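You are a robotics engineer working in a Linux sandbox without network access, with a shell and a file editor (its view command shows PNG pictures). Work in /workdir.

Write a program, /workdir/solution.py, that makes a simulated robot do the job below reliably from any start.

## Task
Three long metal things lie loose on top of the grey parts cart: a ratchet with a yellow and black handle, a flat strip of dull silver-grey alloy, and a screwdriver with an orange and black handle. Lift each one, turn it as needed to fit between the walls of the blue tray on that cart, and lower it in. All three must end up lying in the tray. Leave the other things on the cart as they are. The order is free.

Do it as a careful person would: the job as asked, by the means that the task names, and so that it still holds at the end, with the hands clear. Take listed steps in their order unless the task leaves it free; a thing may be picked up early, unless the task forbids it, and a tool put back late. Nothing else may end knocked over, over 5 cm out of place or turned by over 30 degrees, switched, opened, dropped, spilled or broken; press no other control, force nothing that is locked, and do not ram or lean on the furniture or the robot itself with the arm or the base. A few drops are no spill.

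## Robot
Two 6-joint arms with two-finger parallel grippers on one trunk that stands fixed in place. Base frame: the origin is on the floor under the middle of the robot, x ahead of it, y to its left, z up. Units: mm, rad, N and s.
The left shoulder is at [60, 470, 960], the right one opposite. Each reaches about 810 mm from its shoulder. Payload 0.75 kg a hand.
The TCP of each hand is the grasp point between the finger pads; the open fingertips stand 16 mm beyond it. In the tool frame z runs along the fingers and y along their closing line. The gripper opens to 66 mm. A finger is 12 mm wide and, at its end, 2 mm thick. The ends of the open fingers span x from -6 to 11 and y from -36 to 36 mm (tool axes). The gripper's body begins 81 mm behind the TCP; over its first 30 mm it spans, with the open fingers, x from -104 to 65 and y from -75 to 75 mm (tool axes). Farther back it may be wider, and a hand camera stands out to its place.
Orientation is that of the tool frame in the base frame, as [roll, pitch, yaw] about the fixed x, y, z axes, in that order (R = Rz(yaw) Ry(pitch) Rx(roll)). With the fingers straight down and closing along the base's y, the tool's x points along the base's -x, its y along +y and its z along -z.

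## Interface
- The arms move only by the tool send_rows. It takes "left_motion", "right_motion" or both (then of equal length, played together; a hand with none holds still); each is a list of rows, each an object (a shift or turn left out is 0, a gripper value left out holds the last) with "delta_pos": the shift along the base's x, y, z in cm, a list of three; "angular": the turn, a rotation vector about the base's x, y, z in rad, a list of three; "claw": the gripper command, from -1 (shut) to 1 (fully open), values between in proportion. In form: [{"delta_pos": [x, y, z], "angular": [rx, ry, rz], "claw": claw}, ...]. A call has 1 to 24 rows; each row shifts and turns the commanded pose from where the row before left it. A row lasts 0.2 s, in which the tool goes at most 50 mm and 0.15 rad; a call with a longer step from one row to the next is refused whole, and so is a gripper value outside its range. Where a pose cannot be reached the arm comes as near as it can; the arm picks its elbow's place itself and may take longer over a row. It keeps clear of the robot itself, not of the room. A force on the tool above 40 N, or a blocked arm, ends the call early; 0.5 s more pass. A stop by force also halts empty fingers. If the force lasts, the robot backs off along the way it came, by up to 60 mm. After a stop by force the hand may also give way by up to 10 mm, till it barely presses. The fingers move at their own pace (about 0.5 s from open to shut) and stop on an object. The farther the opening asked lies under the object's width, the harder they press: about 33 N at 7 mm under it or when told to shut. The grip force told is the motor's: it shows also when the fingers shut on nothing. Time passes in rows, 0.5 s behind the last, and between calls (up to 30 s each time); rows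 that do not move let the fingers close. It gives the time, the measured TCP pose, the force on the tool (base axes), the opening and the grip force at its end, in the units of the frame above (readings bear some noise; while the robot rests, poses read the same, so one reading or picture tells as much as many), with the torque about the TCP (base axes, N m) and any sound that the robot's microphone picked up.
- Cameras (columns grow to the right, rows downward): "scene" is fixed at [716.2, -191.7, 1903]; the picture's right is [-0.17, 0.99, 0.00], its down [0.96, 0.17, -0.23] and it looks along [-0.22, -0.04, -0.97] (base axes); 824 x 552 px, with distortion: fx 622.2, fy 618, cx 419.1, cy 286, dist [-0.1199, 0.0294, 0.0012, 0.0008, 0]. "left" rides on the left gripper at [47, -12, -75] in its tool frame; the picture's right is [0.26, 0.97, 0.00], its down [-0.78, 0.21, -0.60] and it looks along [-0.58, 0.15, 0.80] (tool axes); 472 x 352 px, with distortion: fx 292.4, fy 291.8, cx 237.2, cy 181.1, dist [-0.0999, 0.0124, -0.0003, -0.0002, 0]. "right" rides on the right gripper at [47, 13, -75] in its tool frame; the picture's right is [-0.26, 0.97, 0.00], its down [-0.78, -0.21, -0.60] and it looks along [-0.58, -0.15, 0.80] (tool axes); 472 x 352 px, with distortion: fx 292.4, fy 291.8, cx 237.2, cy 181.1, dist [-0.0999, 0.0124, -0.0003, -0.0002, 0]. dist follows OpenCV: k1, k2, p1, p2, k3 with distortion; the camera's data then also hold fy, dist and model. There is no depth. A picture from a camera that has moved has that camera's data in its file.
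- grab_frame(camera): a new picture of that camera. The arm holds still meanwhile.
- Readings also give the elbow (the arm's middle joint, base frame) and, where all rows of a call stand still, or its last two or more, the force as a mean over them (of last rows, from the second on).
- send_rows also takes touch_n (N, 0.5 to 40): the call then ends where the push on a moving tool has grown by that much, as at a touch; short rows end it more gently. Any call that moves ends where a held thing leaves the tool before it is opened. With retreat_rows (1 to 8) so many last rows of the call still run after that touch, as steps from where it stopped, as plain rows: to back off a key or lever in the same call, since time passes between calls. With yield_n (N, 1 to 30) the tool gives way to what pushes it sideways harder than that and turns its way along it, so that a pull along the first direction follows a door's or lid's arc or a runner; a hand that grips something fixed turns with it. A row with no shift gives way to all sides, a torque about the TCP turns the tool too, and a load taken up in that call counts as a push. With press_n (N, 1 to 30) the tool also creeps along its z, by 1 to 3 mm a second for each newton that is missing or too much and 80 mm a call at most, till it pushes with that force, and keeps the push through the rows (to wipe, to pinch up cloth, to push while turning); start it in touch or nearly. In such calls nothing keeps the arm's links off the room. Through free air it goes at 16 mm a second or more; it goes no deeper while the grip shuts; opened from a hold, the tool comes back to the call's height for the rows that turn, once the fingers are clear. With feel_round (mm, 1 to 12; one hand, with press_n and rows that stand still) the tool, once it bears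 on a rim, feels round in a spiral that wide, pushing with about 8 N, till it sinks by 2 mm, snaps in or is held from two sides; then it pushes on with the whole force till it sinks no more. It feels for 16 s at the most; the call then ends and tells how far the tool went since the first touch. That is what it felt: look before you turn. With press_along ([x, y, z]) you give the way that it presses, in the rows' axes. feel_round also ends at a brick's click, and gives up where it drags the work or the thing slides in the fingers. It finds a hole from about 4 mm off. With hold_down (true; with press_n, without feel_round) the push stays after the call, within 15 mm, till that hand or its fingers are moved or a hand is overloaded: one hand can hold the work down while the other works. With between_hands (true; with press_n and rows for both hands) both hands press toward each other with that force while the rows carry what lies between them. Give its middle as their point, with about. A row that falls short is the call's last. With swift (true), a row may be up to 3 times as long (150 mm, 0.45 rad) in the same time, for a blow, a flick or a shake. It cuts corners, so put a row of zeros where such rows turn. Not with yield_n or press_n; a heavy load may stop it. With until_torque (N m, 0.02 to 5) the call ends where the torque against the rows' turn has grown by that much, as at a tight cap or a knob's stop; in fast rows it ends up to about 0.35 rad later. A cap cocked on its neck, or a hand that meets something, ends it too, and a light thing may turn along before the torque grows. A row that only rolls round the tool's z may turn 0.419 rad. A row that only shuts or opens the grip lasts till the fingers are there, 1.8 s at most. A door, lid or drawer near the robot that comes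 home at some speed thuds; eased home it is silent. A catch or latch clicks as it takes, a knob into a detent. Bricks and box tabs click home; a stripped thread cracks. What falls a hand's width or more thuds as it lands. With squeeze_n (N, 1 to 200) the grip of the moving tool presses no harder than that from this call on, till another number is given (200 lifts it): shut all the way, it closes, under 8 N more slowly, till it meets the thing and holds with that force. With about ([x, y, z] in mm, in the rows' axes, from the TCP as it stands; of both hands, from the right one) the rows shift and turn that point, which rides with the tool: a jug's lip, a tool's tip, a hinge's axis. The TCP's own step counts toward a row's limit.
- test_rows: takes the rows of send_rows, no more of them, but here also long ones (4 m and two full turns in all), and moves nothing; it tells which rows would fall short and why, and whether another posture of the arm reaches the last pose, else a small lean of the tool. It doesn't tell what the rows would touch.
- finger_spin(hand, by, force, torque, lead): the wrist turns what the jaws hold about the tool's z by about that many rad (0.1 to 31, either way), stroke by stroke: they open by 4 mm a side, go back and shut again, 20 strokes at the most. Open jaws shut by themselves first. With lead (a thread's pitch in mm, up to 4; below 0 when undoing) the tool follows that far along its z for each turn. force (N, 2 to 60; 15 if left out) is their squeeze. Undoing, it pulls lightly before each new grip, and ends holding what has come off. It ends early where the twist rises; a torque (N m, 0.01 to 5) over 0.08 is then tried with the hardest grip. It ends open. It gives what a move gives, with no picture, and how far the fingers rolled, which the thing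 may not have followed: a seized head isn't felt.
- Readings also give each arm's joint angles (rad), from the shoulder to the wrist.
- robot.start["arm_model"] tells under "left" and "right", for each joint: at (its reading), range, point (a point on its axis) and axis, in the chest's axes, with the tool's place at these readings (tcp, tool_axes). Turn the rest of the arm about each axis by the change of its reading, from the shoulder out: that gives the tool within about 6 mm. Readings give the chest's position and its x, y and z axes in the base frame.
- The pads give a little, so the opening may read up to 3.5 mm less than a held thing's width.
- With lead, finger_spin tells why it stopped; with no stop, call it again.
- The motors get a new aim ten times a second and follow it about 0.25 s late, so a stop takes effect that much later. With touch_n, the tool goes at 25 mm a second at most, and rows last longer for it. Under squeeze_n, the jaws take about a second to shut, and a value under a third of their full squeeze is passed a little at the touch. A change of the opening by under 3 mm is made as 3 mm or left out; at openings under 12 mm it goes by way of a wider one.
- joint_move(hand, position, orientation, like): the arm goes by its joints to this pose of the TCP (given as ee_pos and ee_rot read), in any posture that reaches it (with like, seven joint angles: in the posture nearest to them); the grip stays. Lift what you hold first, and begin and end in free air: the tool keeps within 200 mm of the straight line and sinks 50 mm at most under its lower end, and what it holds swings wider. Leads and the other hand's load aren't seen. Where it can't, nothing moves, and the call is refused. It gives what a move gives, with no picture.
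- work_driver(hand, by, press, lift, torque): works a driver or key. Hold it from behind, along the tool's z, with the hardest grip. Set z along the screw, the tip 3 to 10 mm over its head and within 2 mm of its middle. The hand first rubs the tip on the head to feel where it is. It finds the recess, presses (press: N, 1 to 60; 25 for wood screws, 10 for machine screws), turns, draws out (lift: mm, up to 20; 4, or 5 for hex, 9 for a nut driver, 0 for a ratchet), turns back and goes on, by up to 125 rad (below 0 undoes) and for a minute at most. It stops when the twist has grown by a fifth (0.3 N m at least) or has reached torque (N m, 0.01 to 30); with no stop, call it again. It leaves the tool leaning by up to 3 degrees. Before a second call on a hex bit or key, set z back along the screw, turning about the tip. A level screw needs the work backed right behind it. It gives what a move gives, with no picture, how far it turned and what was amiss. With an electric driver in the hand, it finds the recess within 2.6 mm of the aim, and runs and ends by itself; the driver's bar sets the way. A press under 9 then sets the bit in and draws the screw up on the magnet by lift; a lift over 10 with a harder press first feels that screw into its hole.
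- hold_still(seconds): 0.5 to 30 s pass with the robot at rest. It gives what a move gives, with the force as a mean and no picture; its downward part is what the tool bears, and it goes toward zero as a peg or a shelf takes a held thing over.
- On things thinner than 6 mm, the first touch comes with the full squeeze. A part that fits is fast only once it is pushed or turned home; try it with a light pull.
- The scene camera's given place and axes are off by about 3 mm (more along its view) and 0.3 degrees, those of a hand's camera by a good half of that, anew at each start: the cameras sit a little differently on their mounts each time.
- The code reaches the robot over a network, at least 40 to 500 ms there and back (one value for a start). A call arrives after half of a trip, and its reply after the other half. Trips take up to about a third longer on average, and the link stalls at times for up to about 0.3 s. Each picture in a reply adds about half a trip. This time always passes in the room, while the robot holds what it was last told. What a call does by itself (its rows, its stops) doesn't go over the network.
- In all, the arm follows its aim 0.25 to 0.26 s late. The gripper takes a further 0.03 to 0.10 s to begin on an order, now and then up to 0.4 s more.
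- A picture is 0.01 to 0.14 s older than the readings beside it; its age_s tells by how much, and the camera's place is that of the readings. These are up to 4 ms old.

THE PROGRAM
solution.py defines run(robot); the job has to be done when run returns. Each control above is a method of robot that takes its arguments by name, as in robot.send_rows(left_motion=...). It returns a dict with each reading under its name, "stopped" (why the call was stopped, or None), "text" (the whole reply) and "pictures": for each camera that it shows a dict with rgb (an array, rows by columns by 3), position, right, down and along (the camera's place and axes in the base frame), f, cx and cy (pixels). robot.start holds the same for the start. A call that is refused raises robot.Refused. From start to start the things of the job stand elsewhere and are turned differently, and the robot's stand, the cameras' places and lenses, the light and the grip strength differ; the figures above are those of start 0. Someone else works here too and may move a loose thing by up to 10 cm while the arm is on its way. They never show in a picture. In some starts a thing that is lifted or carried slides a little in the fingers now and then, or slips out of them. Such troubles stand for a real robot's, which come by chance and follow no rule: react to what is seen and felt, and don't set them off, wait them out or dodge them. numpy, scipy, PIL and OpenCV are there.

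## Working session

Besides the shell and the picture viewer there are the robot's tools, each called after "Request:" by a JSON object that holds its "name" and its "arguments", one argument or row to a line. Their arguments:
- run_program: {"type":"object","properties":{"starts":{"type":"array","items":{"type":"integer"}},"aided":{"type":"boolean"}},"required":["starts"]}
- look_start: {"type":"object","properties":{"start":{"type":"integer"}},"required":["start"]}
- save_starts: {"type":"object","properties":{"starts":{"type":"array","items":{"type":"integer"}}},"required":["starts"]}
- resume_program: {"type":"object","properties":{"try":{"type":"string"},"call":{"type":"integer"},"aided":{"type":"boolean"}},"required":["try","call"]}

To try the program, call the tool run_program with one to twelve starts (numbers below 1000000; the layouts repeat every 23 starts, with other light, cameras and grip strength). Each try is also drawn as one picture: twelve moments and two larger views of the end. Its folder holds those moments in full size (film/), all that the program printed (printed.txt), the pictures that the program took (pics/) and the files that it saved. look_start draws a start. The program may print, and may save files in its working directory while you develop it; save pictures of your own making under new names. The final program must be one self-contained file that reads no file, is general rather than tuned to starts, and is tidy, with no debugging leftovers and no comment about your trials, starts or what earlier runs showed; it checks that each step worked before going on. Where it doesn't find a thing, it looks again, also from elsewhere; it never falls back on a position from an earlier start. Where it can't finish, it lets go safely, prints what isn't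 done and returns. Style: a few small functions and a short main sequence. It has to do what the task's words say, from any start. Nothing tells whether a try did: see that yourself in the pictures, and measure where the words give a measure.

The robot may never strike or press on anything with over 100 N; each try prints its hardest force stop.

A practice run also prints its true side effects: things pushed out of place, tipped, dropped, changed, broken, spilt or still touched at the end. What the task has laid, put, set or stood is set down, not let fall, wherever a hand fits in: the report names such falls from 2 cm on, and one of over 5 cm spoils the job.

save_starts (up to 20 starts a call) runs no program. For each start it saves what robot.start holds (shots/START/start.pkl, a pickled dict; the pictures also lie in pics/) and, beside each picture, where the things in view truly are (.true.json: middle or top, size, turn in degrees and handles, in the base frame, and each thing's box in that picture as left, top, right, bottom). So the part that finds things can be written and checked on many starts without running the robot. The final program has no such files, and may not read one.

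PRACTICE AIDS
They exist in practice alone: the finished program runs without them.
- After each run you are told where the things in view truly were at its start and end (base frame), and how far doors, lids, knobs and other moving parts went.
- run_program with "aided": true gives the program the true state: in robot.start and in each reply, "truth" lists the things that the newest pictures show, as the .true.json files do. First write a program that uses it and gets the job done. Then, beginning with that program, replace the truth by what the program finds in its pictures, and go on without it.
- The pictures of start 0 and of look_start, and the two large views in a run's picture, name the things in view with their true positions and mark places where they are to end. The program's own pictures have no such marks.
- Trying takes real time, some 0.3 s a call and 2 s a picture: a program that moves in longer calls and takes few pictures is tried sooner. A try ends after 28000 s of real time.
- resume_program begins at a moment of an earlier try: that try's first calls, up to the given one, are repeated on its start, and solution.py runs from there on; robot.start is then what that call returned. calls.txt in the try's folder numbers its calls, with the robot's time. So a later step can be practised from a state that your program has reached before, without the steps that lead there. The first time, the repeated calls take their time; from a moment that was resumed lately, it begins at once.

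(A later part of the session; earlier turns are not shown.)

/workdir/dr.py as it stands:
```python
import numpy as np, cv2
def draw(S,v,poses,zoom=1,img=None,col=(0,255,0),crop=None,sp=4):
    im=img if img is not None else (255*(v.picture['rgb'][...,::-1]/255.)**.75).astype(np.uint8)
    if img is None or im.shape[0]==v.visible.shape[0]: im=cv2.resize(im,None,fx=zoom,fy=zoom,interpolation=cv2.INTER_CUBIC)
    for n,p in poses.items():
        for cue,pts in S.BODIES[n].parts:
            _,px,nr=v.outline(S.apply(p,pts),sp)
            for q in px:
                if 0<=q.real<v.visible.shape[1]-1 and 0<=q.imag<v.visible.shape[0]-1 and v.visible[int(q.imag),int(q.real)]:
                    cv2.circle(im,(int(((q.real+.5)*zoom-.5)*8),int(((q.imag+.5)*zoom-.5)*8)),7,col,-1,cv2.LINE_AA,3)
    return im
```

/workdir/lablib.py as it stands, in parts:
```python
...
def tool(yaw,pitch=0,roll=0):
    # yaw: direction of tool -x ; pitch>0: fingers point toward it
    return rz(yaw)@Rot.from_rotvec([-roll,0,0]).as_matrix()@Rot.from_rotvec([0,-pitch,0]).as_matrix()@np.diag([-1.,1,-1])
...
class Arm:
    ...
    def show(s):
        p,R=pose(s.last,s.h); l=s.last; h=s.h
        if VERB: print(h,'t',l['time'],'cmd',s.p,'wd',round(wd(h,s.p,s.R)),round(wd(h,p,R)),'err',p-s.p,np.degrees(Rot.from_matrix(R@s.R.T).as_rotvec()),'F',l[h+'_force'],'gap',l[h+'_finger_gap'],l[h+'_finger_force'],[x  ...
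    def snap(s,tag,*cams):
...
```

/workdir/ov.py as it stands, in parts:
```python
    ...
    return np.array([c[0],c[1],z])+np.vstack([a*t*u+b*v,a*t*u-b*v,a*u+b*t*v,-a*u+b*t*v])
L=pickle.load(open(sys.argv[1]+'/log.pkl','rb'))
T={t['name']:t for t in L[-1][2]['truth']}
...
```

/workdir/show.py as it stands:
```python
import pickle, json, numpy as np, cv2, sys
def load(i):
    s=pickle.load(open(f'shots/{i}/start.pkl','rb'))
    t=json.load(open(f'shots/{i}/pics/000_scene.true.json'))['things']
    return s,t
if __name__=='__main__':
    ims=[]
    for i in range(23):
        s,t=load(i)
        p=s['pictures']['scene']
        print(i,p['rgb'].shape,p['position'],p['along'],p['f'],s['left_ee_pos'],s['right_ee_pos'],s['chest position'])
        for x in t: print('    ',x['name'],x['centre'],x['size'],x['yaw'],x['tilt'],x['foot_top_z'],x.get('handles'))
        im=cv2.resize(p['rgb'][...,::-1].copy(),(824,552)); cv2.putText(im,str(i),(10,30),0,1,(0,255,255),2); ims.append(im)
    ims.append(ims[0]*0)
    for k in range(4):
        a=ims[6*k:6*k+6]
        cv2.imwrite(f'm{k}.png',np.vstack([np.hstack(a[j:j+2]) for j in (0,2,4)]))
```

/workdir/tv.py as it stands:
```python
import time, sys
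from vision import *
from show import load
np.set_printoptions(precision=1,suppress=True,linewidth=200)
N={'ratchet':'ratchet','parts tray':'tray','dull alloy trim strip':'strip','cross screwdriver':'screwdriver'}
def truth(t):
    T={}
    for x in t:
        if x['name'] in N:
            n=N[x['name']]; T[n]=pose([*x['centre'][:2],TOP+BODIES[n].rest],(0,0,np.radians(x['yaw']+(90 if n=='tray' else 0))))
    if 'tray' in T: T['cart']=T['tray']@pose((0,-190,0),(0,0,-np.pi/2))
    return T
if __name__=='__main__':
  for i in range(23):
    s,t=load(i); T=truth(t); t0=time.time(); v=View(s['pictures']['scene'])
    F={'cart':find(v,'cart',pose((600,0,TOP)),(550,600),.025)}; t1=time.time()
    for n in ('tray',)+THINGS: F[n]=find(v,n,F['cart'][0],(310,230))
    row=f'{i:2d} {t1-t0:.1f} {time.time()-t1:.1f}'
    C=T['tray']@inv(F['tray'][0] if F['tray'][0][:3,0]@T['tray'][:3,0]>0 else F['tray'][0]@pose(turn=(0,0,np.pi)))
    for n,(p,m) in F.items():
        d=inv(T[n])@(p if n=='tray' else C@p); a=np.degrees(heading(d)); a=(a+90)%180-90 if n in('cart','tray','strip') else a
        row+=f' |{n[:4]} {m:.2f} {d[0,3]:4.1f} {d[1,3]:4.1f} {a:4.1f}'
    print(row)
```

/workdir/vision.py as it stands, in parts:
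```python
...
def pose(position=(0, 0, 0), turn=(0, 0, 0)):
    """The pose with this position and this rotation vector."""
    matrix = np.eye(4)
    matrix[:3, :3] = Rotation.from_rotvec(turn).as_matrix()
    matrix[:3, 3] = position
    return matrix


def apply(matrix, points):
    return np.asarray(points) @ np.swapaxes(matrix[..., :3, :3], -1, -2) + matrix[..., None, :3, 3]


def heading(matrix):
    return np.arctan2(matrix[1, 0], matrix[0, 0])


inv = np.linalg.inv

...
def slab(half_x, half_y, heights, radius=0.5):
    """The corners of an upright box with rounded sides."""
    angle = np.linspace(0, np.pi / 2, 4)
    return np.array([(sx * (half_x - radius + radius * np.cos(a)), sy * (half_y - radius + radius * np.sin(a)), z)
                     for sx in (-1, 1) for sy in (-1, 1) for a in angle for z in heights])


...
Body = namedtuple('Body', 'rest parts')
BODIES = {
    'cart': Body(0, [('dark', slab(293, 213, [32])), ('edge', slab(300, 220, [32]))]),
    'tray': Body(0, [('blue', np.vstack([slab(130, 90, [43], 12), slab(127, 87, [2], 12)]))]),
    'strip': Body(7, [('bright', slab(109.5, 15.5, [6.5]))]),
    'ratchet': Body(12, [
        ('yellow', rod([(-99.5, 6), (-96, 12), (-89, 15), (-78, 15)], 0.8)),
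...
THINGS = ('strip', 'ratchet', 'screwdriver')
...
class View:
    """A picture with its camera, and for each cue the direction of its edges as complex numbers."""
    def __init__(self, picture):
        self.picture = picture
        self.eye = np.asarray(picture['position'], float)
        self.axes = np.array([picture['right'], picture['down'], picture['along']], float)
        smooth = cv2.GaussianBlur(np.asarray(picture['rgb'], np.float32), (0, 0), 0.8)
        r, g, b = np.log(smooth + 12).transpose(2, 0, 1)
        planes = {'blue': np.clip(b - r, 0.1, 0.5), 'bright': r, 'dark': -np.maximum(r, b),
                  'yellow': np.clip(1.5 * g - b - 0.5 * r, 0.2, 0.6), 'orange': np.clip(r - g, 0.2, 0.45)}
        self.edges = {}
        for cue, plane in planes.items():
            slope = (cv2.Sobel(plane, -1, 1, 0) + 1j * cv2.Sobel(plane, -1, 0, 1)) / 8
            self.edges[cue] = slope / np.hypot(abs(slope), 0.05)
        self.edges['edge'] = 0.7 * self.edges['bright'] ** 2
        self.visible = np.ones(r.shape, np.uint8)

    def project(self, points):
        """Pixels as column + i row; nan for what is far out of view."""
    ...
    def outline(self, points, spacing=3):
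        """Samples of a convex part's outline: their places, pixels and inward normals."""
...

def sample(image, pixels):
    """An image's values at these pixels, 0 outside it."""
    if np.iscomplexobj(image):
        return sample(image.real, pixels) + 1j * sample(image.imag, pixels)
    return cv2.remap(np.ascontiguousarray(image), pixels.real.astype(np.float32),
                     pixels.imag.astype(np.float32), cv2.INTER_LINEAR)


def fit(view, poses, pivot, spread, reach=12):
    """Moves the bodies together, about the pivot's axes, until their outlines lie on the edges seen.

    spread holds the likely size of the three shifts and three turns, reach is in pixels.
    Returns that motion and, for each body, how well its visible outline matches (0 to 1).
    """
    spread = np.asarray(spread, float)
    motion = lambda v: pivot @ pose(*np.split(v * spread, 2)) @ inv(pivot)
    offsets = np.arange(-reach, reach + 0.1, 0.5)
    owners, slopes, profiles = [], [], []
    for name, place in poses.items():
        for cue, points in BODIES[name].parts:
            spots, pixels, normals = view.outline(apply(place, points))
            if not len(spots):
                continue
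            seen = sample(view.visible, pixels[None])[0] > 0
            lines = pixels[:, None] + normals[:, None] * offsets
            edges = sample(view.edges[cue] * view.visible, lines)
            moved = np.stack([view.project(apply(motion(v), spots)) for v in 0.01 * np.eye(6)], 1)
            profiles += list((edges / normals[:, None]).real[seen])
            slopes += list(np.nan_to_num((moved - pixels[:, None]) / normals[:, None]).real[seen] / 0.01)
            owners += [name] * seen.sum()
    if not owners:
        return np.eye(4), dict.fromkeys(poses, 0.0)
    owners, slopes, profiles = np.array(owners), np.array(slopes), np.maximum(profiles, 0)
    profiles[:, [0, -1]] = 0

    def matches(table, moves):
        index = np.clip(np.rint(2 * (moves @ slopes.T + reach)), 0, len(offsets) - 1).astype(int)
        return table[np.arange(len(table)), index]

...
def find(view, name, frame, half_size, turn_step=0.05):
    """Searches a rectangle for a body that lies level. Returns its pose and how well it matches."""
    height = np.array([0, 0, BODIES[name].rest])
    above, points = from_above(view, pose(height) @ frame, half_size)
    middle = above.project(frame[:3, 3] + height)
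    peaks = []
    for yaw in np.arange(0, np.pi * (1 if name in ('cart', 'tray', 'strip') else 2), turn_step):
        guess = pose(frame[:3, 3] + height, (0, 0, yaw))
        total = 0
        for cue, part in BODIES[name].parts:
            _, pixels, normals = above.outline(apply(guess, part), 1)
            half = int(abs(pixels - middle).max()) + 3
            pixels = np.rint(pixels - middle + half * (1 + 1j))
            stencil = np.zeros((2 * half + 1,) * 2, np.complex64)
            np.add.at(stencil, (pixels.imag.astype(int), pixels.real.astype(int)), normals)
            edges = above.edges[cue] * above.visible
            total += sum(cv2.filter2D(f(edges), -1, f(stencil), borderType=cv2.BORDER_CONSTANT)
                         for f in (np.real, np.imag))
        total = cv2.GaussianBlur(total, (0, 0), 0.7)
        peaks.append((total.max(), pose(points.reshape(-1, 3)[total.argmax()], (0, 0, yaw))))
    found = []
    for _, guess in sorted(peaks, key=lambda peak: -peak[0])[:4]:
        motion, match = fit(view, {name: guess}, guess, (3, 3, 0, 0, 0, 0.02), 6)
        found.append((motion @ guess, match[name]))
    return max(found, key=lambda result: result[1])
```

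View /workdir/r.png

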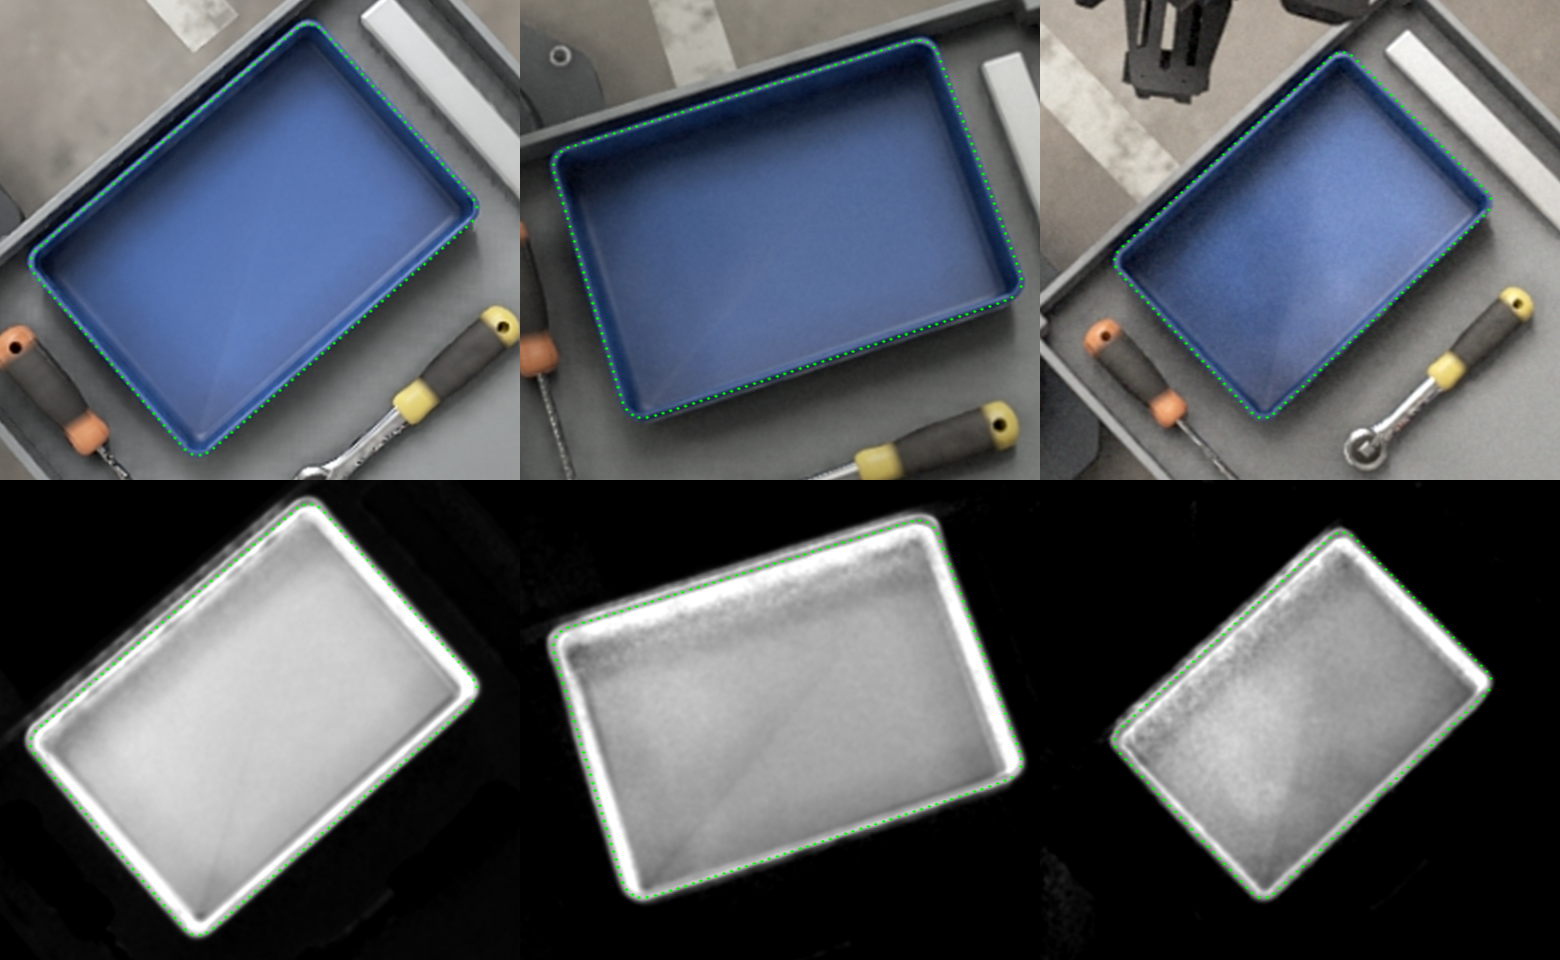

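```bash
cd /workdir; python3 - <<'E'
s=open('vision.py').read()
a=s.index("        r, g, b = np.log(smooth"); b=s.index("        self.edges = {}")
s=s[:a]+"""        r, g, b = (smooth + 12).transpose(2, 0, 1)
        light = cv2.GaussianBlur(np.maximum(r, b), (0, 0), 4)
        planes = {'bright': np.log(r), 'dark': -np.log(np.maximum(r, b)),
                  'blue': np.clip((b - r) / light, 0.12, 0.6),
                  'yellow': np.clip((1.7 * g - b - 0.7 * r) / light, 0.12, 0.6),
                  'orange': np.clip((1.3 * r - 1.6 * g + 0.3 * b) / light, 0.07, 0.45)}
"""+s[b:]
open('vision.py','w').write(s)
E
cat > t3.py <<'E'
from tv import *
P={}
for i in range(23):
    s,t=load(i); T=truth(t); v=View(s['pictures']['scene'])
    m,sc=fit(v,T,T['tray'],(6,6,6,0,0,.01),15)
    row=''
    for n in T:
        for k,(cue,pts) in enumerate(BODIES[n].parts):
            _,px,nr=v.outline(apply(m@T[n],pts),1); o=np.arange(-3,3.1,.5)
            P.setdefault((n,k,cue),[]).append((sample(v.edges[cue],px[:,None]+nr[:,None]*o)/nr[:,None]**(2 if cue=='edge' else 1)).real.mean(0))
        m2,s2=fit(v,{n:m@T[n]},m@T[n],(3,3,0,0,0,.02),6); d=inv(m@T[n])@m2@m@T[n]
        P.setdefault(n,[]).append([d[0,3],d[1,3],np.degrees(heading(d)),s2[n]])
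np.set_printoptions(precision=2)
for k,p in P.items(): print(k,np.mean(p,0),np.std(p,0) if isinstance(k,str) else '')
E
python3 t3.py
```

```text
('ratchet', 0, 'yellow') [0.07 0.14 0.23 0.32 0.4  0.45 0.46 0.46 0.43 0.38 0.3  0.2  0.1 ] 
('ratchet', 1, 'dark') [ 0.54  0.57  0.62  0.68  0.72  0.7   0.61  0.44  0.26  0.1  -0.07 -0.24 -0.35] 
('ratchet', 2, 'yellow') [0.03 0.07 0.14 0.26 0.4  0.54 0.65 0.71 0.73 0.71 0.65 0.55 0.41] 
('ratchet', 3, 'edge') [0.18 0.21 0.28 0.33 0.37 0.39 0.39 0.38 0.35 0.3  0.24 0.21 0.21] 
('ratchet', 4, 'edge') [0.06 0.07 0.12 0.19 0.26 0.28 0.28 0.25 0.25 0.28 0.31 0.32 0.31] 
ratchet [-2.25  0.82 -0.08  0.5 ] [1.05 0.48 0.28 0.04]
('tray', 0, 'blue') [ 0.27  0.49  0.7   0.84  0.9   0.91  0.87  0.76  0.57  0.34  0.11 -0.09 -0.22] 
tray [ 0.12  0.6  -0.01  0.9 ] [0.44 0.45 0.06 0.04]
('strip', 0, 'bright') [-0.24 -0.2  -0.06  0.2   0.53  0.79  0.92  0.96  0.96  0.94  0.89  0.81  0.67] 
strip [-0.32  0.12 -0.07  0.94] [0.85 0.32 0.11 0.04]
('screwdriver', 0, 'orange') [0.17 0.28 0.39 0.49 0.56 0.59 0.59 0.54 0.46 0.38 0.3  0.25 0.21] 
('screwdriver', 1, 'dark') [ 0.36  0.45  0.57  0.69  0.77  0.81  0.8   0.71  0.54  0.27 -0.03 -0.24 -0.35] 
('screwdriver', 2, 'orange') [0.08 0.18 0.33 0.51 0.66 0.77 0.83 0.84 0.8  0.69 0.54 0.39 0.25] 
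('screwdriver', 3, 'edge') [0.12 0.14 0.18 0.24 0.3  0.33 0.34 0.32 0.29 0.28 0.27 0.27 0.28] 
screwdriver [-1.04 -0.35  0.01  0.57] [0.91 0.63 0.6  0.02]
('cart', 0, 'dark') [-0.34 -0.09  0.23  0.52  0.68  0.74  0.76  0.76  0.74  0.7   0.62  0.47  0.29] 
('cart', 1, 'edge') [0.03 0.07 0.13 0.22 0.31 0.37 0.4  0.39 0.33 0.25 0.19 0.22 0.3 ] 
cart [ 0.33 -0.02  0.02  0.52] [0.4  0.31 0.07 0.04]
```

```bash
cd /workdir; python3 - <<'E'
s=open('vision.py').read()
a=s.index("        r, g, b = (smooth"); b=s.index("        self.visible = np.ones")
s=s[:a]+"""        r, g, b = (smooth + 12).transpose(2, 0, 1)
        light = cv2.GaussianBlur(np.maximum(r, b), (0, 0), 4)
        planes = {'bright': r, 'dark': -np.maximum(r, b), 'blue': np.maximum(b - 1.15 * r, 0),
                  'yellow': np.maximum(1.6 * g - b - 0.75 * r, 0), 'orange': np.maximum(1.2 * r - 1.6 * g + 0.3 * b, 0)}
        self.edges = {}
        for cue, plane in planes.items():
            slope = (cv2.Sobel(plane, -1, 1, 0) + 1j * cv2.Sobel(plane, -1, 0, 1)) / 8
            self.edges[cue] = slope / np.hypot(cv2.dilate(abs(slope), np.ones((3, 3))), 0.025 * light)
        self.edges['edge'] = 0.7 * self.edges['bright'] ** 2
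"""+s[b:]
s=s.replace("profiles += list((edges / normals[:, None]).real[seen])","profiles += list((edges / facing(cue, normals[:, None])).real[seen])")
s=s.replace("pixels.real.astype(int)), normals)","pixels.real.astype(int)), facing(cue, normals))")
s=s.replace('''def sample(''','''def facing(cue, normals):
    """The cue 'edge' doubles its angles, so that it matches whichever side is the brighter."""
    return normals ** 2 if cue == 'edge' else normals


def sample(''',1)
open('vision.py','w').write(s)
E
python3 t3.py
cat > th.py <<'E'
import pickle, vision as S
from tv import *
from dr import draw
def toolpose(r,h): return pose(r[h+'_ee_pos'],Rotation.from_euler('xyz',r[h+'_ee_rot']).as_rotvec())
FINGER=np.array([(x,y,z) for z,xs,ys in ((17,(-6,11),(-1,3)),(-20,(-14,18),(1,18)),(-42,(-20,30),(3,28))) for x in xs for y in ys],float)
def mask(v,tool,gap):
    for s in (-1,1):
        P=apply(tool,(FINGER+(0,gap/2,0))*(1,s,1)); d=(P-v.eye)@v.axes.T
        px=d[:,:2]/d[:,2:]*v.picture['f']*.97+(v.picture['cx'],v.picture['cy'])
        cv2.fillConvexPoly(v.visible,cv2.convexHull(px.astype(np.int32)),0)
    v.visible=cv2.erode(v.visible,np.ones((11,11)))
if __name__=='__main__':
  for run in sys.argv[1:]:
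    L=pickle.load(open(run+'/log.pkl','rb')); T=truth(L[-1][2]['truth']); out=[]
    for tag,c,r,last in L:
        if c is None: continue
        T.update(truth(r.get('truth',[])))
        if c=='scene': continue
        t0=time.time(); v=View(r['pictures'][c]); tool=toolpose(last,c); mask(v,tool,last[c+'_finger_gap'])
        piv=pose(tool[:3,3])
        m,sc=fit(v,T,piv,(6,6,6,.04,.04,.04),50)
        m2,sc=fit(v,{k:m@p for k,p in T.items()},piv,(2,2,2,.01,.01,.01),10); m=m2@m
        e=inv(m)@tool
        print(f'{tag:9s}',e[:3,3]-tool[:3,3],np.degrees(Rotation.from_matrix(inv(m)[:3,:3]).as_rotvec()),{k[:4]:round(float(x),2) for k,x in sc.items()},round(time.time()-t0,1))
        im=draw(S,v,{k:m@p for k,p in T.items()},sp=8); im[v.visible==0,2]=90
        cv2.putText(im,tag,(5,20),0,.6,(0,255,255),2); out.append(cv2.resize(im,None,fx=.8,fy=.8,interpolation=cv2.INTER_AREA))
    cv2.imwrite('r.png',np.vstack([np.hstack(out[i:i+4]) for i in range(0,16,4)]))
E
python3 th.py runs/005_start10 runs/005_start20 runs/005_start2
```

```text
('ratchet', 0, 'yellow') [0.04 0.09 0.17 0.26 0.34 0.4  0.43 0.42 0.38 0.32 0.25 0.17 0.08] 
('ratchet', 1, 'dark') [ 0.45  0.44  0.46  0.49  0.53  0.54  0.49  0.38  0.22  0.04 -0.13 -0.26 -0.34] 
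('ratchet', 2, 'yellow') [0.04 0.08 0.15 0.24 0.35 0.47 0.58 0.67 0.71 0.71 0.67 0.6  0.51] 
('ratchet', 3, 'edge') [0.11 0.1  0.12 0.17 0.21 0.25 0.26 0.26 0.24 0.2  0.15 0.11 0.12] 
('ratchet', 4, 'edge') [0.07 0.05 0.06 0.1  0.16 0.19 0.19 0.15 0.14 0.16 0.19 0.22 0.21] 
ratchet [-1.97  0.69 -0.16  0.48] [1.1  0.61 0.29 0.03]
('tray', 0, 'blue') [ 0.19  0.31  0.48  0.66  0.8   0.87  0.84  0.73  0.56  0.36  0.13 -0.11 -0.33] 
tray [0.16 0.86 0.02 0.88] [0.26 0.74 0.07 0.03]
('strip', 0, 'bright') [-0.25 -0.23 -0.14  0.02  0.22  0.43  0.64  0.79  0.85  0.81  0.7   0.55  0.4 ] 
strip [-0.3   1.18 -0.28  0.66] [1.18 1.21 0.29 0.14]
('screwdriver', 0, 'orange') [0.09 0.16 0.25 0.35 0.45 0.52 0.56 0.55 0.51 0.44 0.37 0.29 0.21] 
('screwdriver', 1, 'dark') [ 0.3   0.34  0.41  0.51  0.61  0.68  0.67  0.56  0.37  0.15 -0.07 -0.24 -0.34] 
('screwdriver', 2, 'orange') [0.06 0.11 0.19 0.31 0.44 0.58 0.7  0.78 0.81 0.8  0.75 0.68 0.6 ] 
('screwdriver', 3, 'edge') [0.12 0.12 0.13 0.15 0.19 0.22 0.23 0.21 0.19 0.18 0.19 0.19 0.19] 
screwdriver [-1.18 -0.09  0.29  0.55] [0.94 0.62 0.59 0.03]
('cart', 0, 'dark') [-0.25 -0.07  0.1   0.29  0.47  0.63  0.71  0.68  0.56  0.4   0.26  0.15  0.09] 
('cart', 1, 'edge') [0.02 0.02 0.04 0.1  0.2  0.32 0.39 0.36 0.24 0.12 0.06 0.07 0.14] 
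cart [ 0.22 -0.09  0.01  0.65] [0.25 0.19 0.06 0.04]
strip140  [2.3 5.4 4.6] [-1.1 -0.8 -1.6] {'ratc': 0.52, 'tray': 0.89, 'stri': 0.84, 'scre': 0.0, 'cart': 0.61} 0.2
strip100  [2.4 3.6 4.6] [-0.6 -1.1 -1.5] {'ratc': 0.01, 'tray': 0.79, 'stri': 0.84, 'scre': 0.0, 'cart': 0.64} 0.1
strip70   [1.7 1.4 3.9] [ 0.7 -2.3 -1.3] {'ratc': 0.0, 'tray': 0.75, 'stri': 0.83, 'scre': 0.0, 'cart': 0.65} 0.1
trayL140  [-0.3 -4.2  4.6] [-0.1  2.1 -2.3] {'ratc': 0.0, 'tray': 0.9, 'stri': 0.8, 'scre': 0.0, 'cart': 0.71} 0.1
trayL85   [-5.2 -6.9  6.2] [-0.9  1.3 -2.3] {'ratc': 0.0, 'tray': 0.93, 'stri': 0.5, 'scre': 0.0, 'cart': 0.68} 0.1
sdL140    [1.6 3.1 5.9] [-1.2  1.  -2.1] {'ratc': 0.04, 'tray': 0.79, 'stri': 0.0, 'scre': 0.37, 'cart': 0.54} 0.1
sdL100    [1.7 2.4 7.2] [-1.1  1.1 -2. ] {'ratc': 0.0, 'tray': 0.78, 'stri': 0.0, 'scre': 0.4, 'cart': 0.54} 0.1
sdL70     [0.7 0.7 6.1] [-0.4  0.3 -1.9] {'ratc': 0.0, 'tray': 0.82, 'stri': 0.0, 'scre': 0.39, 'cart': 0.53} 0.1
sdR140    [ 3.4 -1.6  4.3] [-0.2  1.5  0.7] {'ratc': 0.0, 'tray': 0.83, 'stri': 0.0, 'scre': 0.47, 'cart': 0.57} 0.1
sdR100    [-2.4  1.8  2.9] [-1.9 -1.2  1.5] {'ratc': 0.0, 'tray': 0.85, 'stri': 0.0, 'scre': 0.51, 'cart': 0.55} 0.1
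sdR70     [-0.7  0.8  3.2] [-1.3 -0.7  1.4] {'ratc': 0.0, 'tray': 0.75, 'stri': 0.0, 'scre': 0.52, 'cart': 0.66} 0.1
ra140     [ 0.6  2.2 -8.1] [ 0.7 -0.4 -0. ] {'ratc': 0.4, 'tray': 0.77, 'stri': 0.82, 'scre': 0.0, 'cart': 0.61} 0.1
ra100     [  8.4  10.4 -17.7] [ 1.7 -1.6  0.4] {'ratc': 0.39, 'tray': 0.65, 'stri': 0.65, 'scre': 0.0, 'cart': 0.54} 0.1
ra70      [ 0.5  2.9 -2.4] [-0.6 -0.2  0.6] {'ratc': 0.34, 'tray': 0.59, 'stri': 0.73, 'scre': 0.0, 'cart': 0.52} 0.1
trayR140  [ 1.  -3.8 -3. ] [ 0.3 -0.1  1.1] {'ratc': 0.5, 'tray': 0.91, 'stri': 0.58, 'scre': 0.0, 'cart': 0.66} 0.1
trayR85   [-7.2 -8.5 -2.7] [ 0.2 -0.8  0.9] {'ratc': 0.0, 'tray': 0.89, 'stri': 0.09, 'scre': 0.0, 'cart': 0.48} 0.1
strip140  [-3.  -1.2  8.3] [-2.9 -3.3  2.3] {'ratc': 0.45, 'tray': 0.9, 'stri': 0.87, 'scre': 0.0, 'cart': 0.69} 0.1
strip100  [-3.2 -1.1  8.7] [-2.5 -3.4  2.3] {'ratc': 0.02, 'tray': 0.79, 'stri': 0.86, 'scre': 0.0, 'cart': 0.68} 0.1
strip70   [-2.1 -2.6  8.4] [-1.8 -3.8  2.5] {'ratc': 0.0, 'tray': 0.8, 'stri': 0.81, 'scre': 0.0, 'cart': 0.67} 0.1
trayL140  [ -4.7 -16.9   3.5] [-3.  -1.3  0.6] {'ratc': 0.0, 'tray': 0.91, 'stri': 0.63, 'scre': 0.0, 'cart': 0.7} 0.1
trayL85   [ -8.1 -14.9  -0.2] [-3.2 -2.6  0.5] {'ratc': 0.0, 'tray': 0.89, 'stri': 0.53, 'scre': 0.0, 'cart': 0.6} 0.1
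sdL140    [-5.2 -8.5 10.2] [-3.1  3.9  0.2] {'ratc': 0.0, 'tray': 0.68, 'stri': 0.0, 'scre': 0.1, 'cart': 0.54} 0.1
sdL100    [-12.7  -6.8  13.4] [-1.3  3.8 -0. ] {'ratc': 0.0, 'tray': 0.61, 'stri': 0.0, 'scre': 0.17, 'cart': 0.53} 0.1
sdL70     [ -9.7 -11.   10.8] [-4.7 -0.3  0.6] {'ratc': 0.0, 'tray': 0.85, 'stri': 0.0, 'scre': 0.32, 'cart': 0.55} 0.1
sdR140    [-10.6   7.5   6.6] [-1.2 -0.2 -1.8] {'ratc': 0.0, 'tray': 0.83, 'stri': 0.0, 'scre': 0.43, 'cart': 0.53} 0.1
sdR100    [-7.5  5.2  7.2] [-0.8  0.1 -2. ] {'ratc': 0.0, 'tray': 0.83, 'stri': 0.0, 'scre': 0.44, 'cart': 0.64} 0.1
sdR70     [-1.6  1.9  7.1] [ 0.4  2.6 -3. ] {'ratc': 0.0, 'tray': 0.84, 'stri': 0.0, 'scre': 0.46, 'cart': 0.72} 0.1
ra140     [  0.6   3.4 -18.3] [ 4.6 -0.8 -2.1] {'ratc': 0.49, 'tray': 0.5, 'stri': 0.36, 'scre': 0.0, 'cart': 0.44} 0.1
ra100     [  7.7   3.1 -14.8] [ 5.9  1.5 -2.9] {'ratc': 0.44, 'tray': 0.62, 'stri': 0.46, 'scre': 0.0, 'cart': 0.56} 0.1
ra70      [  9.1   3.5 -10.5] [ 5.6  2.1 -3.1] {'ratc': 0.37, 'tray': 0.48, 'stri': 0.28, 'scre': 0.0, 'cart': 0.53} 0.1
trayR140  [  0.7 -11.8  -1.6] [ 3.6  4.  -2.1] {'ratc': 0.53, 'tray': 0.9, 'stri': 0.52, 'scre': 0.0, 'cart': 0.67} 0.1
trayR85   [ -4.7 -14.7  -0.7] [ 3.2  3.  -3.2] {'ratc': 0.3, 'tray': 0.87, 'stri': 0.06, 'scre': 0.0, 'cart': 0.51} 0.1
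strip140  [-0.5  1.   4.2] [ 1.6 -0.3 -1.7] {'ratc': 0.0, 'tray': 0.9, 'stri': 0.73, 'scre': 0.0, 'cart': 0.61} 0.1
strip100  [2.2 4.4 3. ] [ 0.5  0.6 -1.7] {'ratc': 0.0, 'tray': 0.84, 'stri': 0.74, 'scre': 0.0, 'cart': 0.56} 0.1
strip70   [-0.8  5.1  2.3] [ 1.1 -1.3 -2. ] {'ratc': 0.0, 'tray': 0.85, 'stri': 0.76, 'scre': 0.0, 'cart': 0.58} 0.1
trayL140  [-4.8 -1.   7. ] [ 1.   2.5 -0.9] {'ratc': 0.0, 'tray': 0.92, 'stri': 0.69, 'scre': 0.0, 'cart': 0.65} 0.1
trayL85   [-6.8 -0.4  3.8] [ 1.3  1.7 -1.1] {'ratc': 0.0, 'tray': 0.92, 'stri': 0.57, 'scre': 0.0, 'cart': 0.61} 0.1
sdL140    [ 4.5 11.4  1.6] [-1.1  0.9 -1.3] {'ratc': 0.22, 'tray': 0.78, 'stri': 0.0, 'scre': 0.39, 'cart': 0.62} 0.1
sdL100    [ 4.  11.2  1.5] [-1.5  0.6 -1.1] {'ratc': 0.22, 'tray': 0.74, 'stri': 0.0, 'scre': 0.4, 'cart': 0.61} 0.1
sdL70     [ 4.4 10.8  1.7] [-1.8  0.7 -0.9] {'ratc': 0.17, 'tray': 0.66, 'stri': 0.0, 'scre': 0.4, 'cart': 0.64} 0.1
sdR140    [6.6 2.3 1.5] [ 0.1 -0.9 -1.7] {'ratc': 0.0, 'tray': 0.87, 'stri': 0.0, 'scre': 0.38, 'cart': 0.48} 0.2
sdR100    [4.3 1.5 0.3] [-0.9 -2.6 -0.8] {'ratc': 0.0, 'tray': 0.85, 'stri': 0.0, 'scre': 0.42, 'cart': 0.59} 0.2
sdR70     [0.8 4.8 1. ] [-2.7 -4.7  0.6] {'ratc': 0.0, 'tray': 0.74, 'stri': 0.0, 'scre': 0.53, 'cart': 0.59} 0.1
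ra140     [-3.8 11.5 -9.7] [-1.  -4.3 -0.8] {'ratc': 0.5, 'tray': 0.72, 'stri': 0.69, 'scre': 0.0, 'cart': 0.62} 0.1
ra100     [ -0.8  16.5 -13.4] [-0.4 -4.7 -0.6] {'ratc': 0.42, 'tray': 0.68, 'stri': 0.68, 'scre': 0.0, 'cart': 0.57} 0.1
ra70      [-2.4 16.  -6.9] [-1.5 -4.1 -0.4] {'ratc': 0.31, 'tray': 0.58, 'stri': 0.71, 'scre': 0.0, 'cart': 0.53} 0.1
trayR140  [-7.5  7.3  0.9] [-0.5 -4.1  0.6] {'ratc': 0.48, 'tray': 0.9, 'stri': 0.48, 'scre': 0.0, 'cart': 0.61} 0.1
trayR85   [-15.   -1.1   0.7] [ 0.7 -3.9  1.2] {'ratc': 0.28, 'tray': 0.87, 'stri': 0.06, 'scre': 0.0, 'cart': 0.56} 0.1
```

View /workdir/r.png

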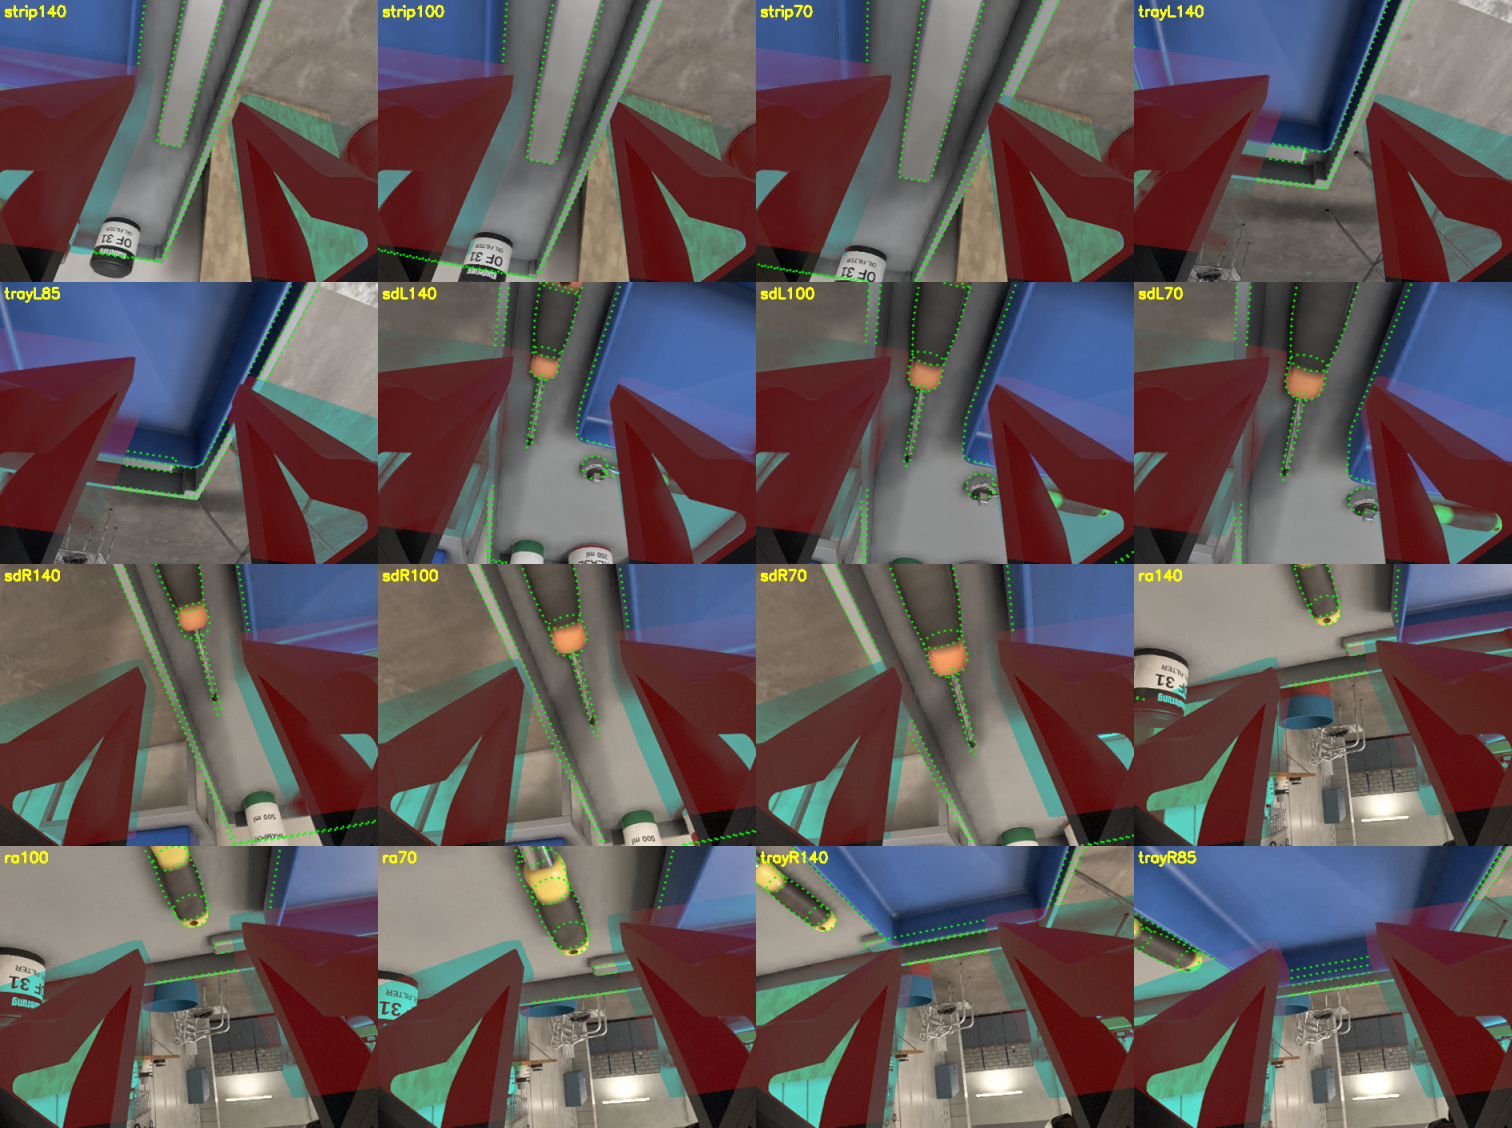

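```bash
cd /workdir
python3 - <<'E'
s=open('vision.py').read()
a=s.index("    for name, place in poses.items():\n        for cue, points"); b=s.index("    if not owners:")
s=s[:a]+"""    for name, cue, spots, pixels, normals in view.outlines(poses):
        edges = sample(view.edges[cue] * view.visible, pixels[:, None] + normals[:, None] * offsets)
        moved = np.stack([view.project(apply(motion(v), spots)) for v in 0.01 * np.eye(6)], 1)
        profiles += list((edges / facing(cue, normals[:, None])).real)
        slopes += list(np.nan_to_num((moved - pixels[:, None]) / normals[:, None]).real / 0.01)
        owners += [name] * len(spots)
"""+s[b:]
s=s.replace('''

def facing(''','''
    def cover(self, points, margin):
        """A mask that is 0 where a convex part, grown by margin pixels, hides what is behind it."""
        share = np.linspace(0, 0.5, 8)[:, None, None, None]
        pixels = self.project(points[:, None] * share + points * (1 - share)).ravel()
        pixels = pixels[np.isfinite(pixels)]
        mask = np.ones_like(self.visible)
        if len(pixels):
            cv2.fillConvexPoly(mask, cv2.convexHull(np.c_[pixels.real, pixels.imag].astype(np.int32)), 0)
        return (cv2.erode if margin > 0 else cv2.dilate)(mask, np.ones((2 * abs(margin) + 1,) * 2))

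    def outlines(self, poses):
        """Yields name, cue and outline samples of each part, as far as nothing hides them."""
        parts = [(name, cue, apply(place, points)) for name, place in poses.items()
                 for cue, points in BODIES[name].parts]
        free = self.visible.copy()
        for name, cue, points in sorted(parts, key=lambda p: (p[0] not in THINGS, norm(p[2].mean(0) - self.eye))):
            spots, pixels, normals = self.outline(points)
            seen = sample(free, pixels[None])[0] > 0 if len(spots) else []
            if any(seen):
                yield name, cue, spots[seen], pixels[seen], normals[seen]
            if name in THINGS:
                free &= self.cover(points, -2)


def facing(''',1)
s=s.replace("inv = np.linalg.inv","inv, norm = np.linalg.inv, np.linalg.norm")
open('vision.py','w').write(s)
s=open('dr.py').read()
a=s.index("    for n,p in poses.items():")
s=s[:a]+"""    for _,_,_,px,_ in v.outlines(poses):
        for q in px[::max(1,sp//3)]: cv2.circle(im,(int(((q.real+.5)*zoom-.5)*8),int(((q.imag+.5)*zoom-.5)*8)),7,col,-1,cv2.LINE_AA,3)
    return im
"""
open('dr.py','w').write(s)
s=open('th.py').read()
a=s.index("FINGER="); b=s.index("if __name__")
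s=s[:a]+"""FINGER=np.array([(x,y,z) for z,xs,ys in ((16,(-4,9),(0,2)),(-20,(-13,17),(2,17)),(-42,(-19,26),(4,26)),(-65,(-22,30),(6,28))) for x in xs for y in ys],float)
def mask(v,tool,gap):
    for s in (-1,1): v.visible&=v.cover(apply(tool,(FINGER+(0,gap/2,0))*(1,s,1)),6)
"""+s[b:]
open('th.py','w').write(s)
E
cat > cal.py <<'E'
import pickle, vision as S
from th import *
D=[]
for run in ('runs/005_start10','runs/005_start20','runs/005_start2'):
    L=pickle.load(open(run+'/log.pkl','rb')); T=truth(L[-1][2]['truth'])
    for tag,c,r,last in L:
        if c is None: continue
        T.update(truth(r.get('truth',[])))
        if c=='scene': continue
        v=View(r['pictures'][c]); tool=toolpose(last,c); mask(v,tool,last[c+'_finger_gap'])
        U=dict(T); C=T['tray']@pose(turn=(0,0,-np.pi/2))
        U['strip']=C@pose((38.5,175,7)); U['screwdriver']=C@pose((41,-175,15))
        if abs((inv(C)@T['ratchet'])[1,3])<5: U['ratchet']=C@pose((160,0.5,12),(0,0,-np.pi/2))
        m,_=fit(v,U,pose(tool[:3,3]),(6,6,6,.04,.04,.04),50)
        D.append([tag,v,tool,U,m])
par=dict(rim=0,rimz=43,bot=3,botz=2,rad=12,wall=7,wz=32,sw=15.5,sl=109.5,sz=6.5,out=0)
def setp(p):
    B=S.BODIES
    B['cart']=Body(0,[('dark',slab(300-p['wall'],220-p['wall'],[p['wz']])),('edge',slab(300+p['out'],220+p['out'],[p['wz']]))])
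    B['tray']=Body(0,[('blue',np.vstack([slab(130+p['rim'],90+p['rim'],[p['rimz']],p['rad']),slab(130-p['bot'],90-p['bot'],[p['botz']],p['rad'])]))])
    B['strip']=Body(7,[('bright',slab(p['sl'],p['sw'],[p['sz']]))])
def ev(p,upd=False):
    setp(p); tot=[]
    for d in D:
        tag,v,tool,U,m=d
        m2,sc=fit(v,{k:m@q for k,q in U.items()},pose(tool[:3,3]),(3,3,3,.012,.012,.012),10)
        tot.append([sc[k] for k in ('tray','cart','strip','ratchet','screwdriver')])
        if upd: d[4]=m2@m
    return np.mean(tot,0)
np.set_printoptions(precision=3)
w=np.array([1,1,.7,.7,.7])
for k,vals in (('bot',(3,6,9,12)),('botz',(0,3,6)),('rimz',(42,44,45)),('rim',(-1,0,1)),('wall',(6,7,8)),('wz',(30,32,34)),('sw',(14,14.7,15.5,16)),('sl',(108,109,110)),('rad',(9,12,15)),('bot',(5,7,9))):
    r=[ev({**par,k:x}) for x in vals]; par[k]=vals[np.argmax([x@w for x in r])]; print(k,vals,np.array(r)@w,ev(par,True),flush=True)
np.set_printoptions(precision=1)
for i in range(16):
    print(f'{D[i][0]:9s}',*[f'{(inv(m)@tool)[:3,3]-tool[:3,3]} {np.degrees(Rotation.from_matrix(inv(m)[:3,:3]).as_rotvec())} |' for tag,v,tool,U,m in D[i::16]])
E
time python3 cal.py
```

```text
bot (3, 6, 9, 12) [1.931 1.898 1.851 1.846] [0.802 0.611 0.369 0.206 0.166]
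botz (0, 3, 6) [1.939 1.942 1.932] [0.8   0.616 0.37  0.21  0.17 ]
rimz (42, 44, 45) [1.916 1.955 1.949] [0.807 0.619 0.367 0.217 0.171]
rim (-1, 0, 1) [1.923 1.954 1.929] [0.804 0.616 0.369 0.22  0.173]
wall (6, 7, 8) [1.88  1.953 1.903] [0.806 0.613 0.368 0.222 0.173]
wz (30, 32, 34) [1.916 1.953 1.909] [0.805 0.614 0.368 0.221 0.173]
sw (14, 14.7, 15.5, 16) [1.94  1.949 1.952 1.947] [0.804 0.612 0.368 0.224 0.172]
sl (108, 109, 110) [1.96  1.962 1.95 ] [0.805 0.618 0.371 0.226 0.173]
rad (9, 12, 15) [1.954 1.956 1.954] [0.806 0.613 0.37  0.223 0.173]
bot (5, 7, 9) [1.937 1.903 1.876] [0.784 0.613 0.373 0.226 0.172]
strip140  [2.4 5.4 5.4] [-1.2 -0.7 -1.6] | [-2.9 -0.3  9.6] [-3.1 -2.8  2.3] | [-1.1  5.   6.3] [ 0.8  0.7 -1.7] |
strip100  [-1.5  5.   5.1] [ 0.  -1.7 -1.5] | [-2.9  0.6  8.9] [-3.2 -2.8  2.2] | [0.8 6.1 3.9] [ 0.3  1.  -1.6] |
strip70   [-0.6  1.3  4.6] [ 1.4 -2.9 -1.3] | [-4.1 -2.4  9.2] [-1.5 -4.1  2.5] | [-2.8  8.1  2.4] [ 0.5 -0.9 -1.9] |
trayL140  [-0.8 -4.8  4.8] [-0.1  2.1 -2.3] | [ -6.8 -17.8   3.6] [-3.  -1.8  0.6] | [-5.1  0.8  4.6] [ 1.3  2.3 -1.1] |
trayL85   [-5.4 -6.8  7.9] [-1.4  1.3 -2.2] | [-10.3 -19.5   4.6] [-3.8 -2.4  0.7] | [-4.9  2.6  3.7] [ 0.9  1.9 -0.9] |
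sdL140    [2.  2.6 6.3] [-1.   0.9 -2.3] | [-10.  -11.3   7.9] [-4.5 -1.   0.6] | [9.6 7.5 3.9] [ 0.8  3.  -1.9] |
sdL100    [1.9 2.  7.5] [-1.1  1.  -2. ] | [-10.3  -9.6  15.4] [-4.3 -0.   0.7] | [ 8.4 12.8  2.8] [-2.1  3.  -1.4] |
sdL70     [ 1.9 -1.1  4.5] [-0.5  0.2 -1.8] | [-10.8 -11.1  13.6] [-3.9 -0.6  0.6] | [ 6.3 16.1  3.1] [-4.7  2.7 -0.7] |
sdR140    [4.1 1.4 4.4] [-1.7  1.5  0.9] | [-8.  10.6  6.8] [-2.5  0.7 -1.7] | [1.4 2.7 3.2] [-1.2 -4.7 -0.7] |
sdR100    [-0.7  1.9  2.8] [-2.4 -0.7  1.5] | [-2.5  5.7  7.8] [-1.3  2.4 -2.6] | [2.5 5.6 2.8] [-2.6 -3.7 -0. ] |
sdR70     [-0.8 -0.4  2. ] [-1.1 -1.1  1.4] | [-3.  -1.6  5.6] [ 2.1  1.4 -3. ] | [-0.3  7.1  2.5] [-3.5 -5.5  1.1] |
ra140     [  1.9   3.4 -12.6] [ 0.9 -1.2 -0. ] | [-0.1 -8.1  1. ] [ 4.2  3.4 -2.3] | [-3.9  8.8 -3.8] [-1.5 -3.3  0.1] |
ra100     [ 0.1  1.3 -2.5] [-0.3 -0.1  0.5] | [ 11.1   3.5 -19.6] [ 7.6  1.6 -2.7] | [  2.2  17.2 -16.1] [ 0.2 -4.7  0.2] |
ra70      [-0.6  0.5  2. ] [-1.   0.5  0.8] | [-12.2  -0.3   3.4] [-2.4 -5.9 -2.7] | [-3.8 13.5 -3. ] [-1.8 -3.5  0.4] |
trayR140  [ 2.6 -2.9 -1.8] [0.1 0.4 0.9] | [  1.8 -11.1  -0.5] [ 3.5  4.2 -2.1] | [-5.9  8.8  2.4] [-0.7 -3.6  0.5] |
trayR85   [-5.3 -5.3 -1.6] [-0.3 -0.7  0. ] | [ 2.9 -9.8  0.2] [ 3.2  4.3 -2.9] | [-7.9  8.9  1.8] [-0.5 -3.5  1.1] |
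real	2m8.161s
user	4m13.546s
sys	0m1.233s
```

```bash
cd /workdir; sed -i 's/slab(130, 90, \[43\], 12), slab(127, 87, \[2\], 12)/slab(130, 90, [44], 12), slab(127, 87, [3], 12)/; s/slab(109.5, 15.5, \[6.5\])/slab(109, 15, [6.5])/' vision.py
sed -n '1,14p' cal.py > t4.py; cat >> t4.py <<'E'
from dr import draw
out=[]
for i in (13,16+12,32+10,32+7):
    tag,v,tool,U,m=D[i]
    out.append(draw(S,v,{k:m@q for k,q in U.items()},2,sp=6)[:480,120:])
cv2.imwrite('r.png',np.vstack([np.hstack(out[:2]),np.hstack(out[2:])]))
E
python3 t4.py
```

```text
Traceback (most recent call last):
  File "/workdir/t4.py", line 18, in <module>
    tag,v,tool,U,m=D[i]
                   ~^^^
IndexError: list index out of range
```

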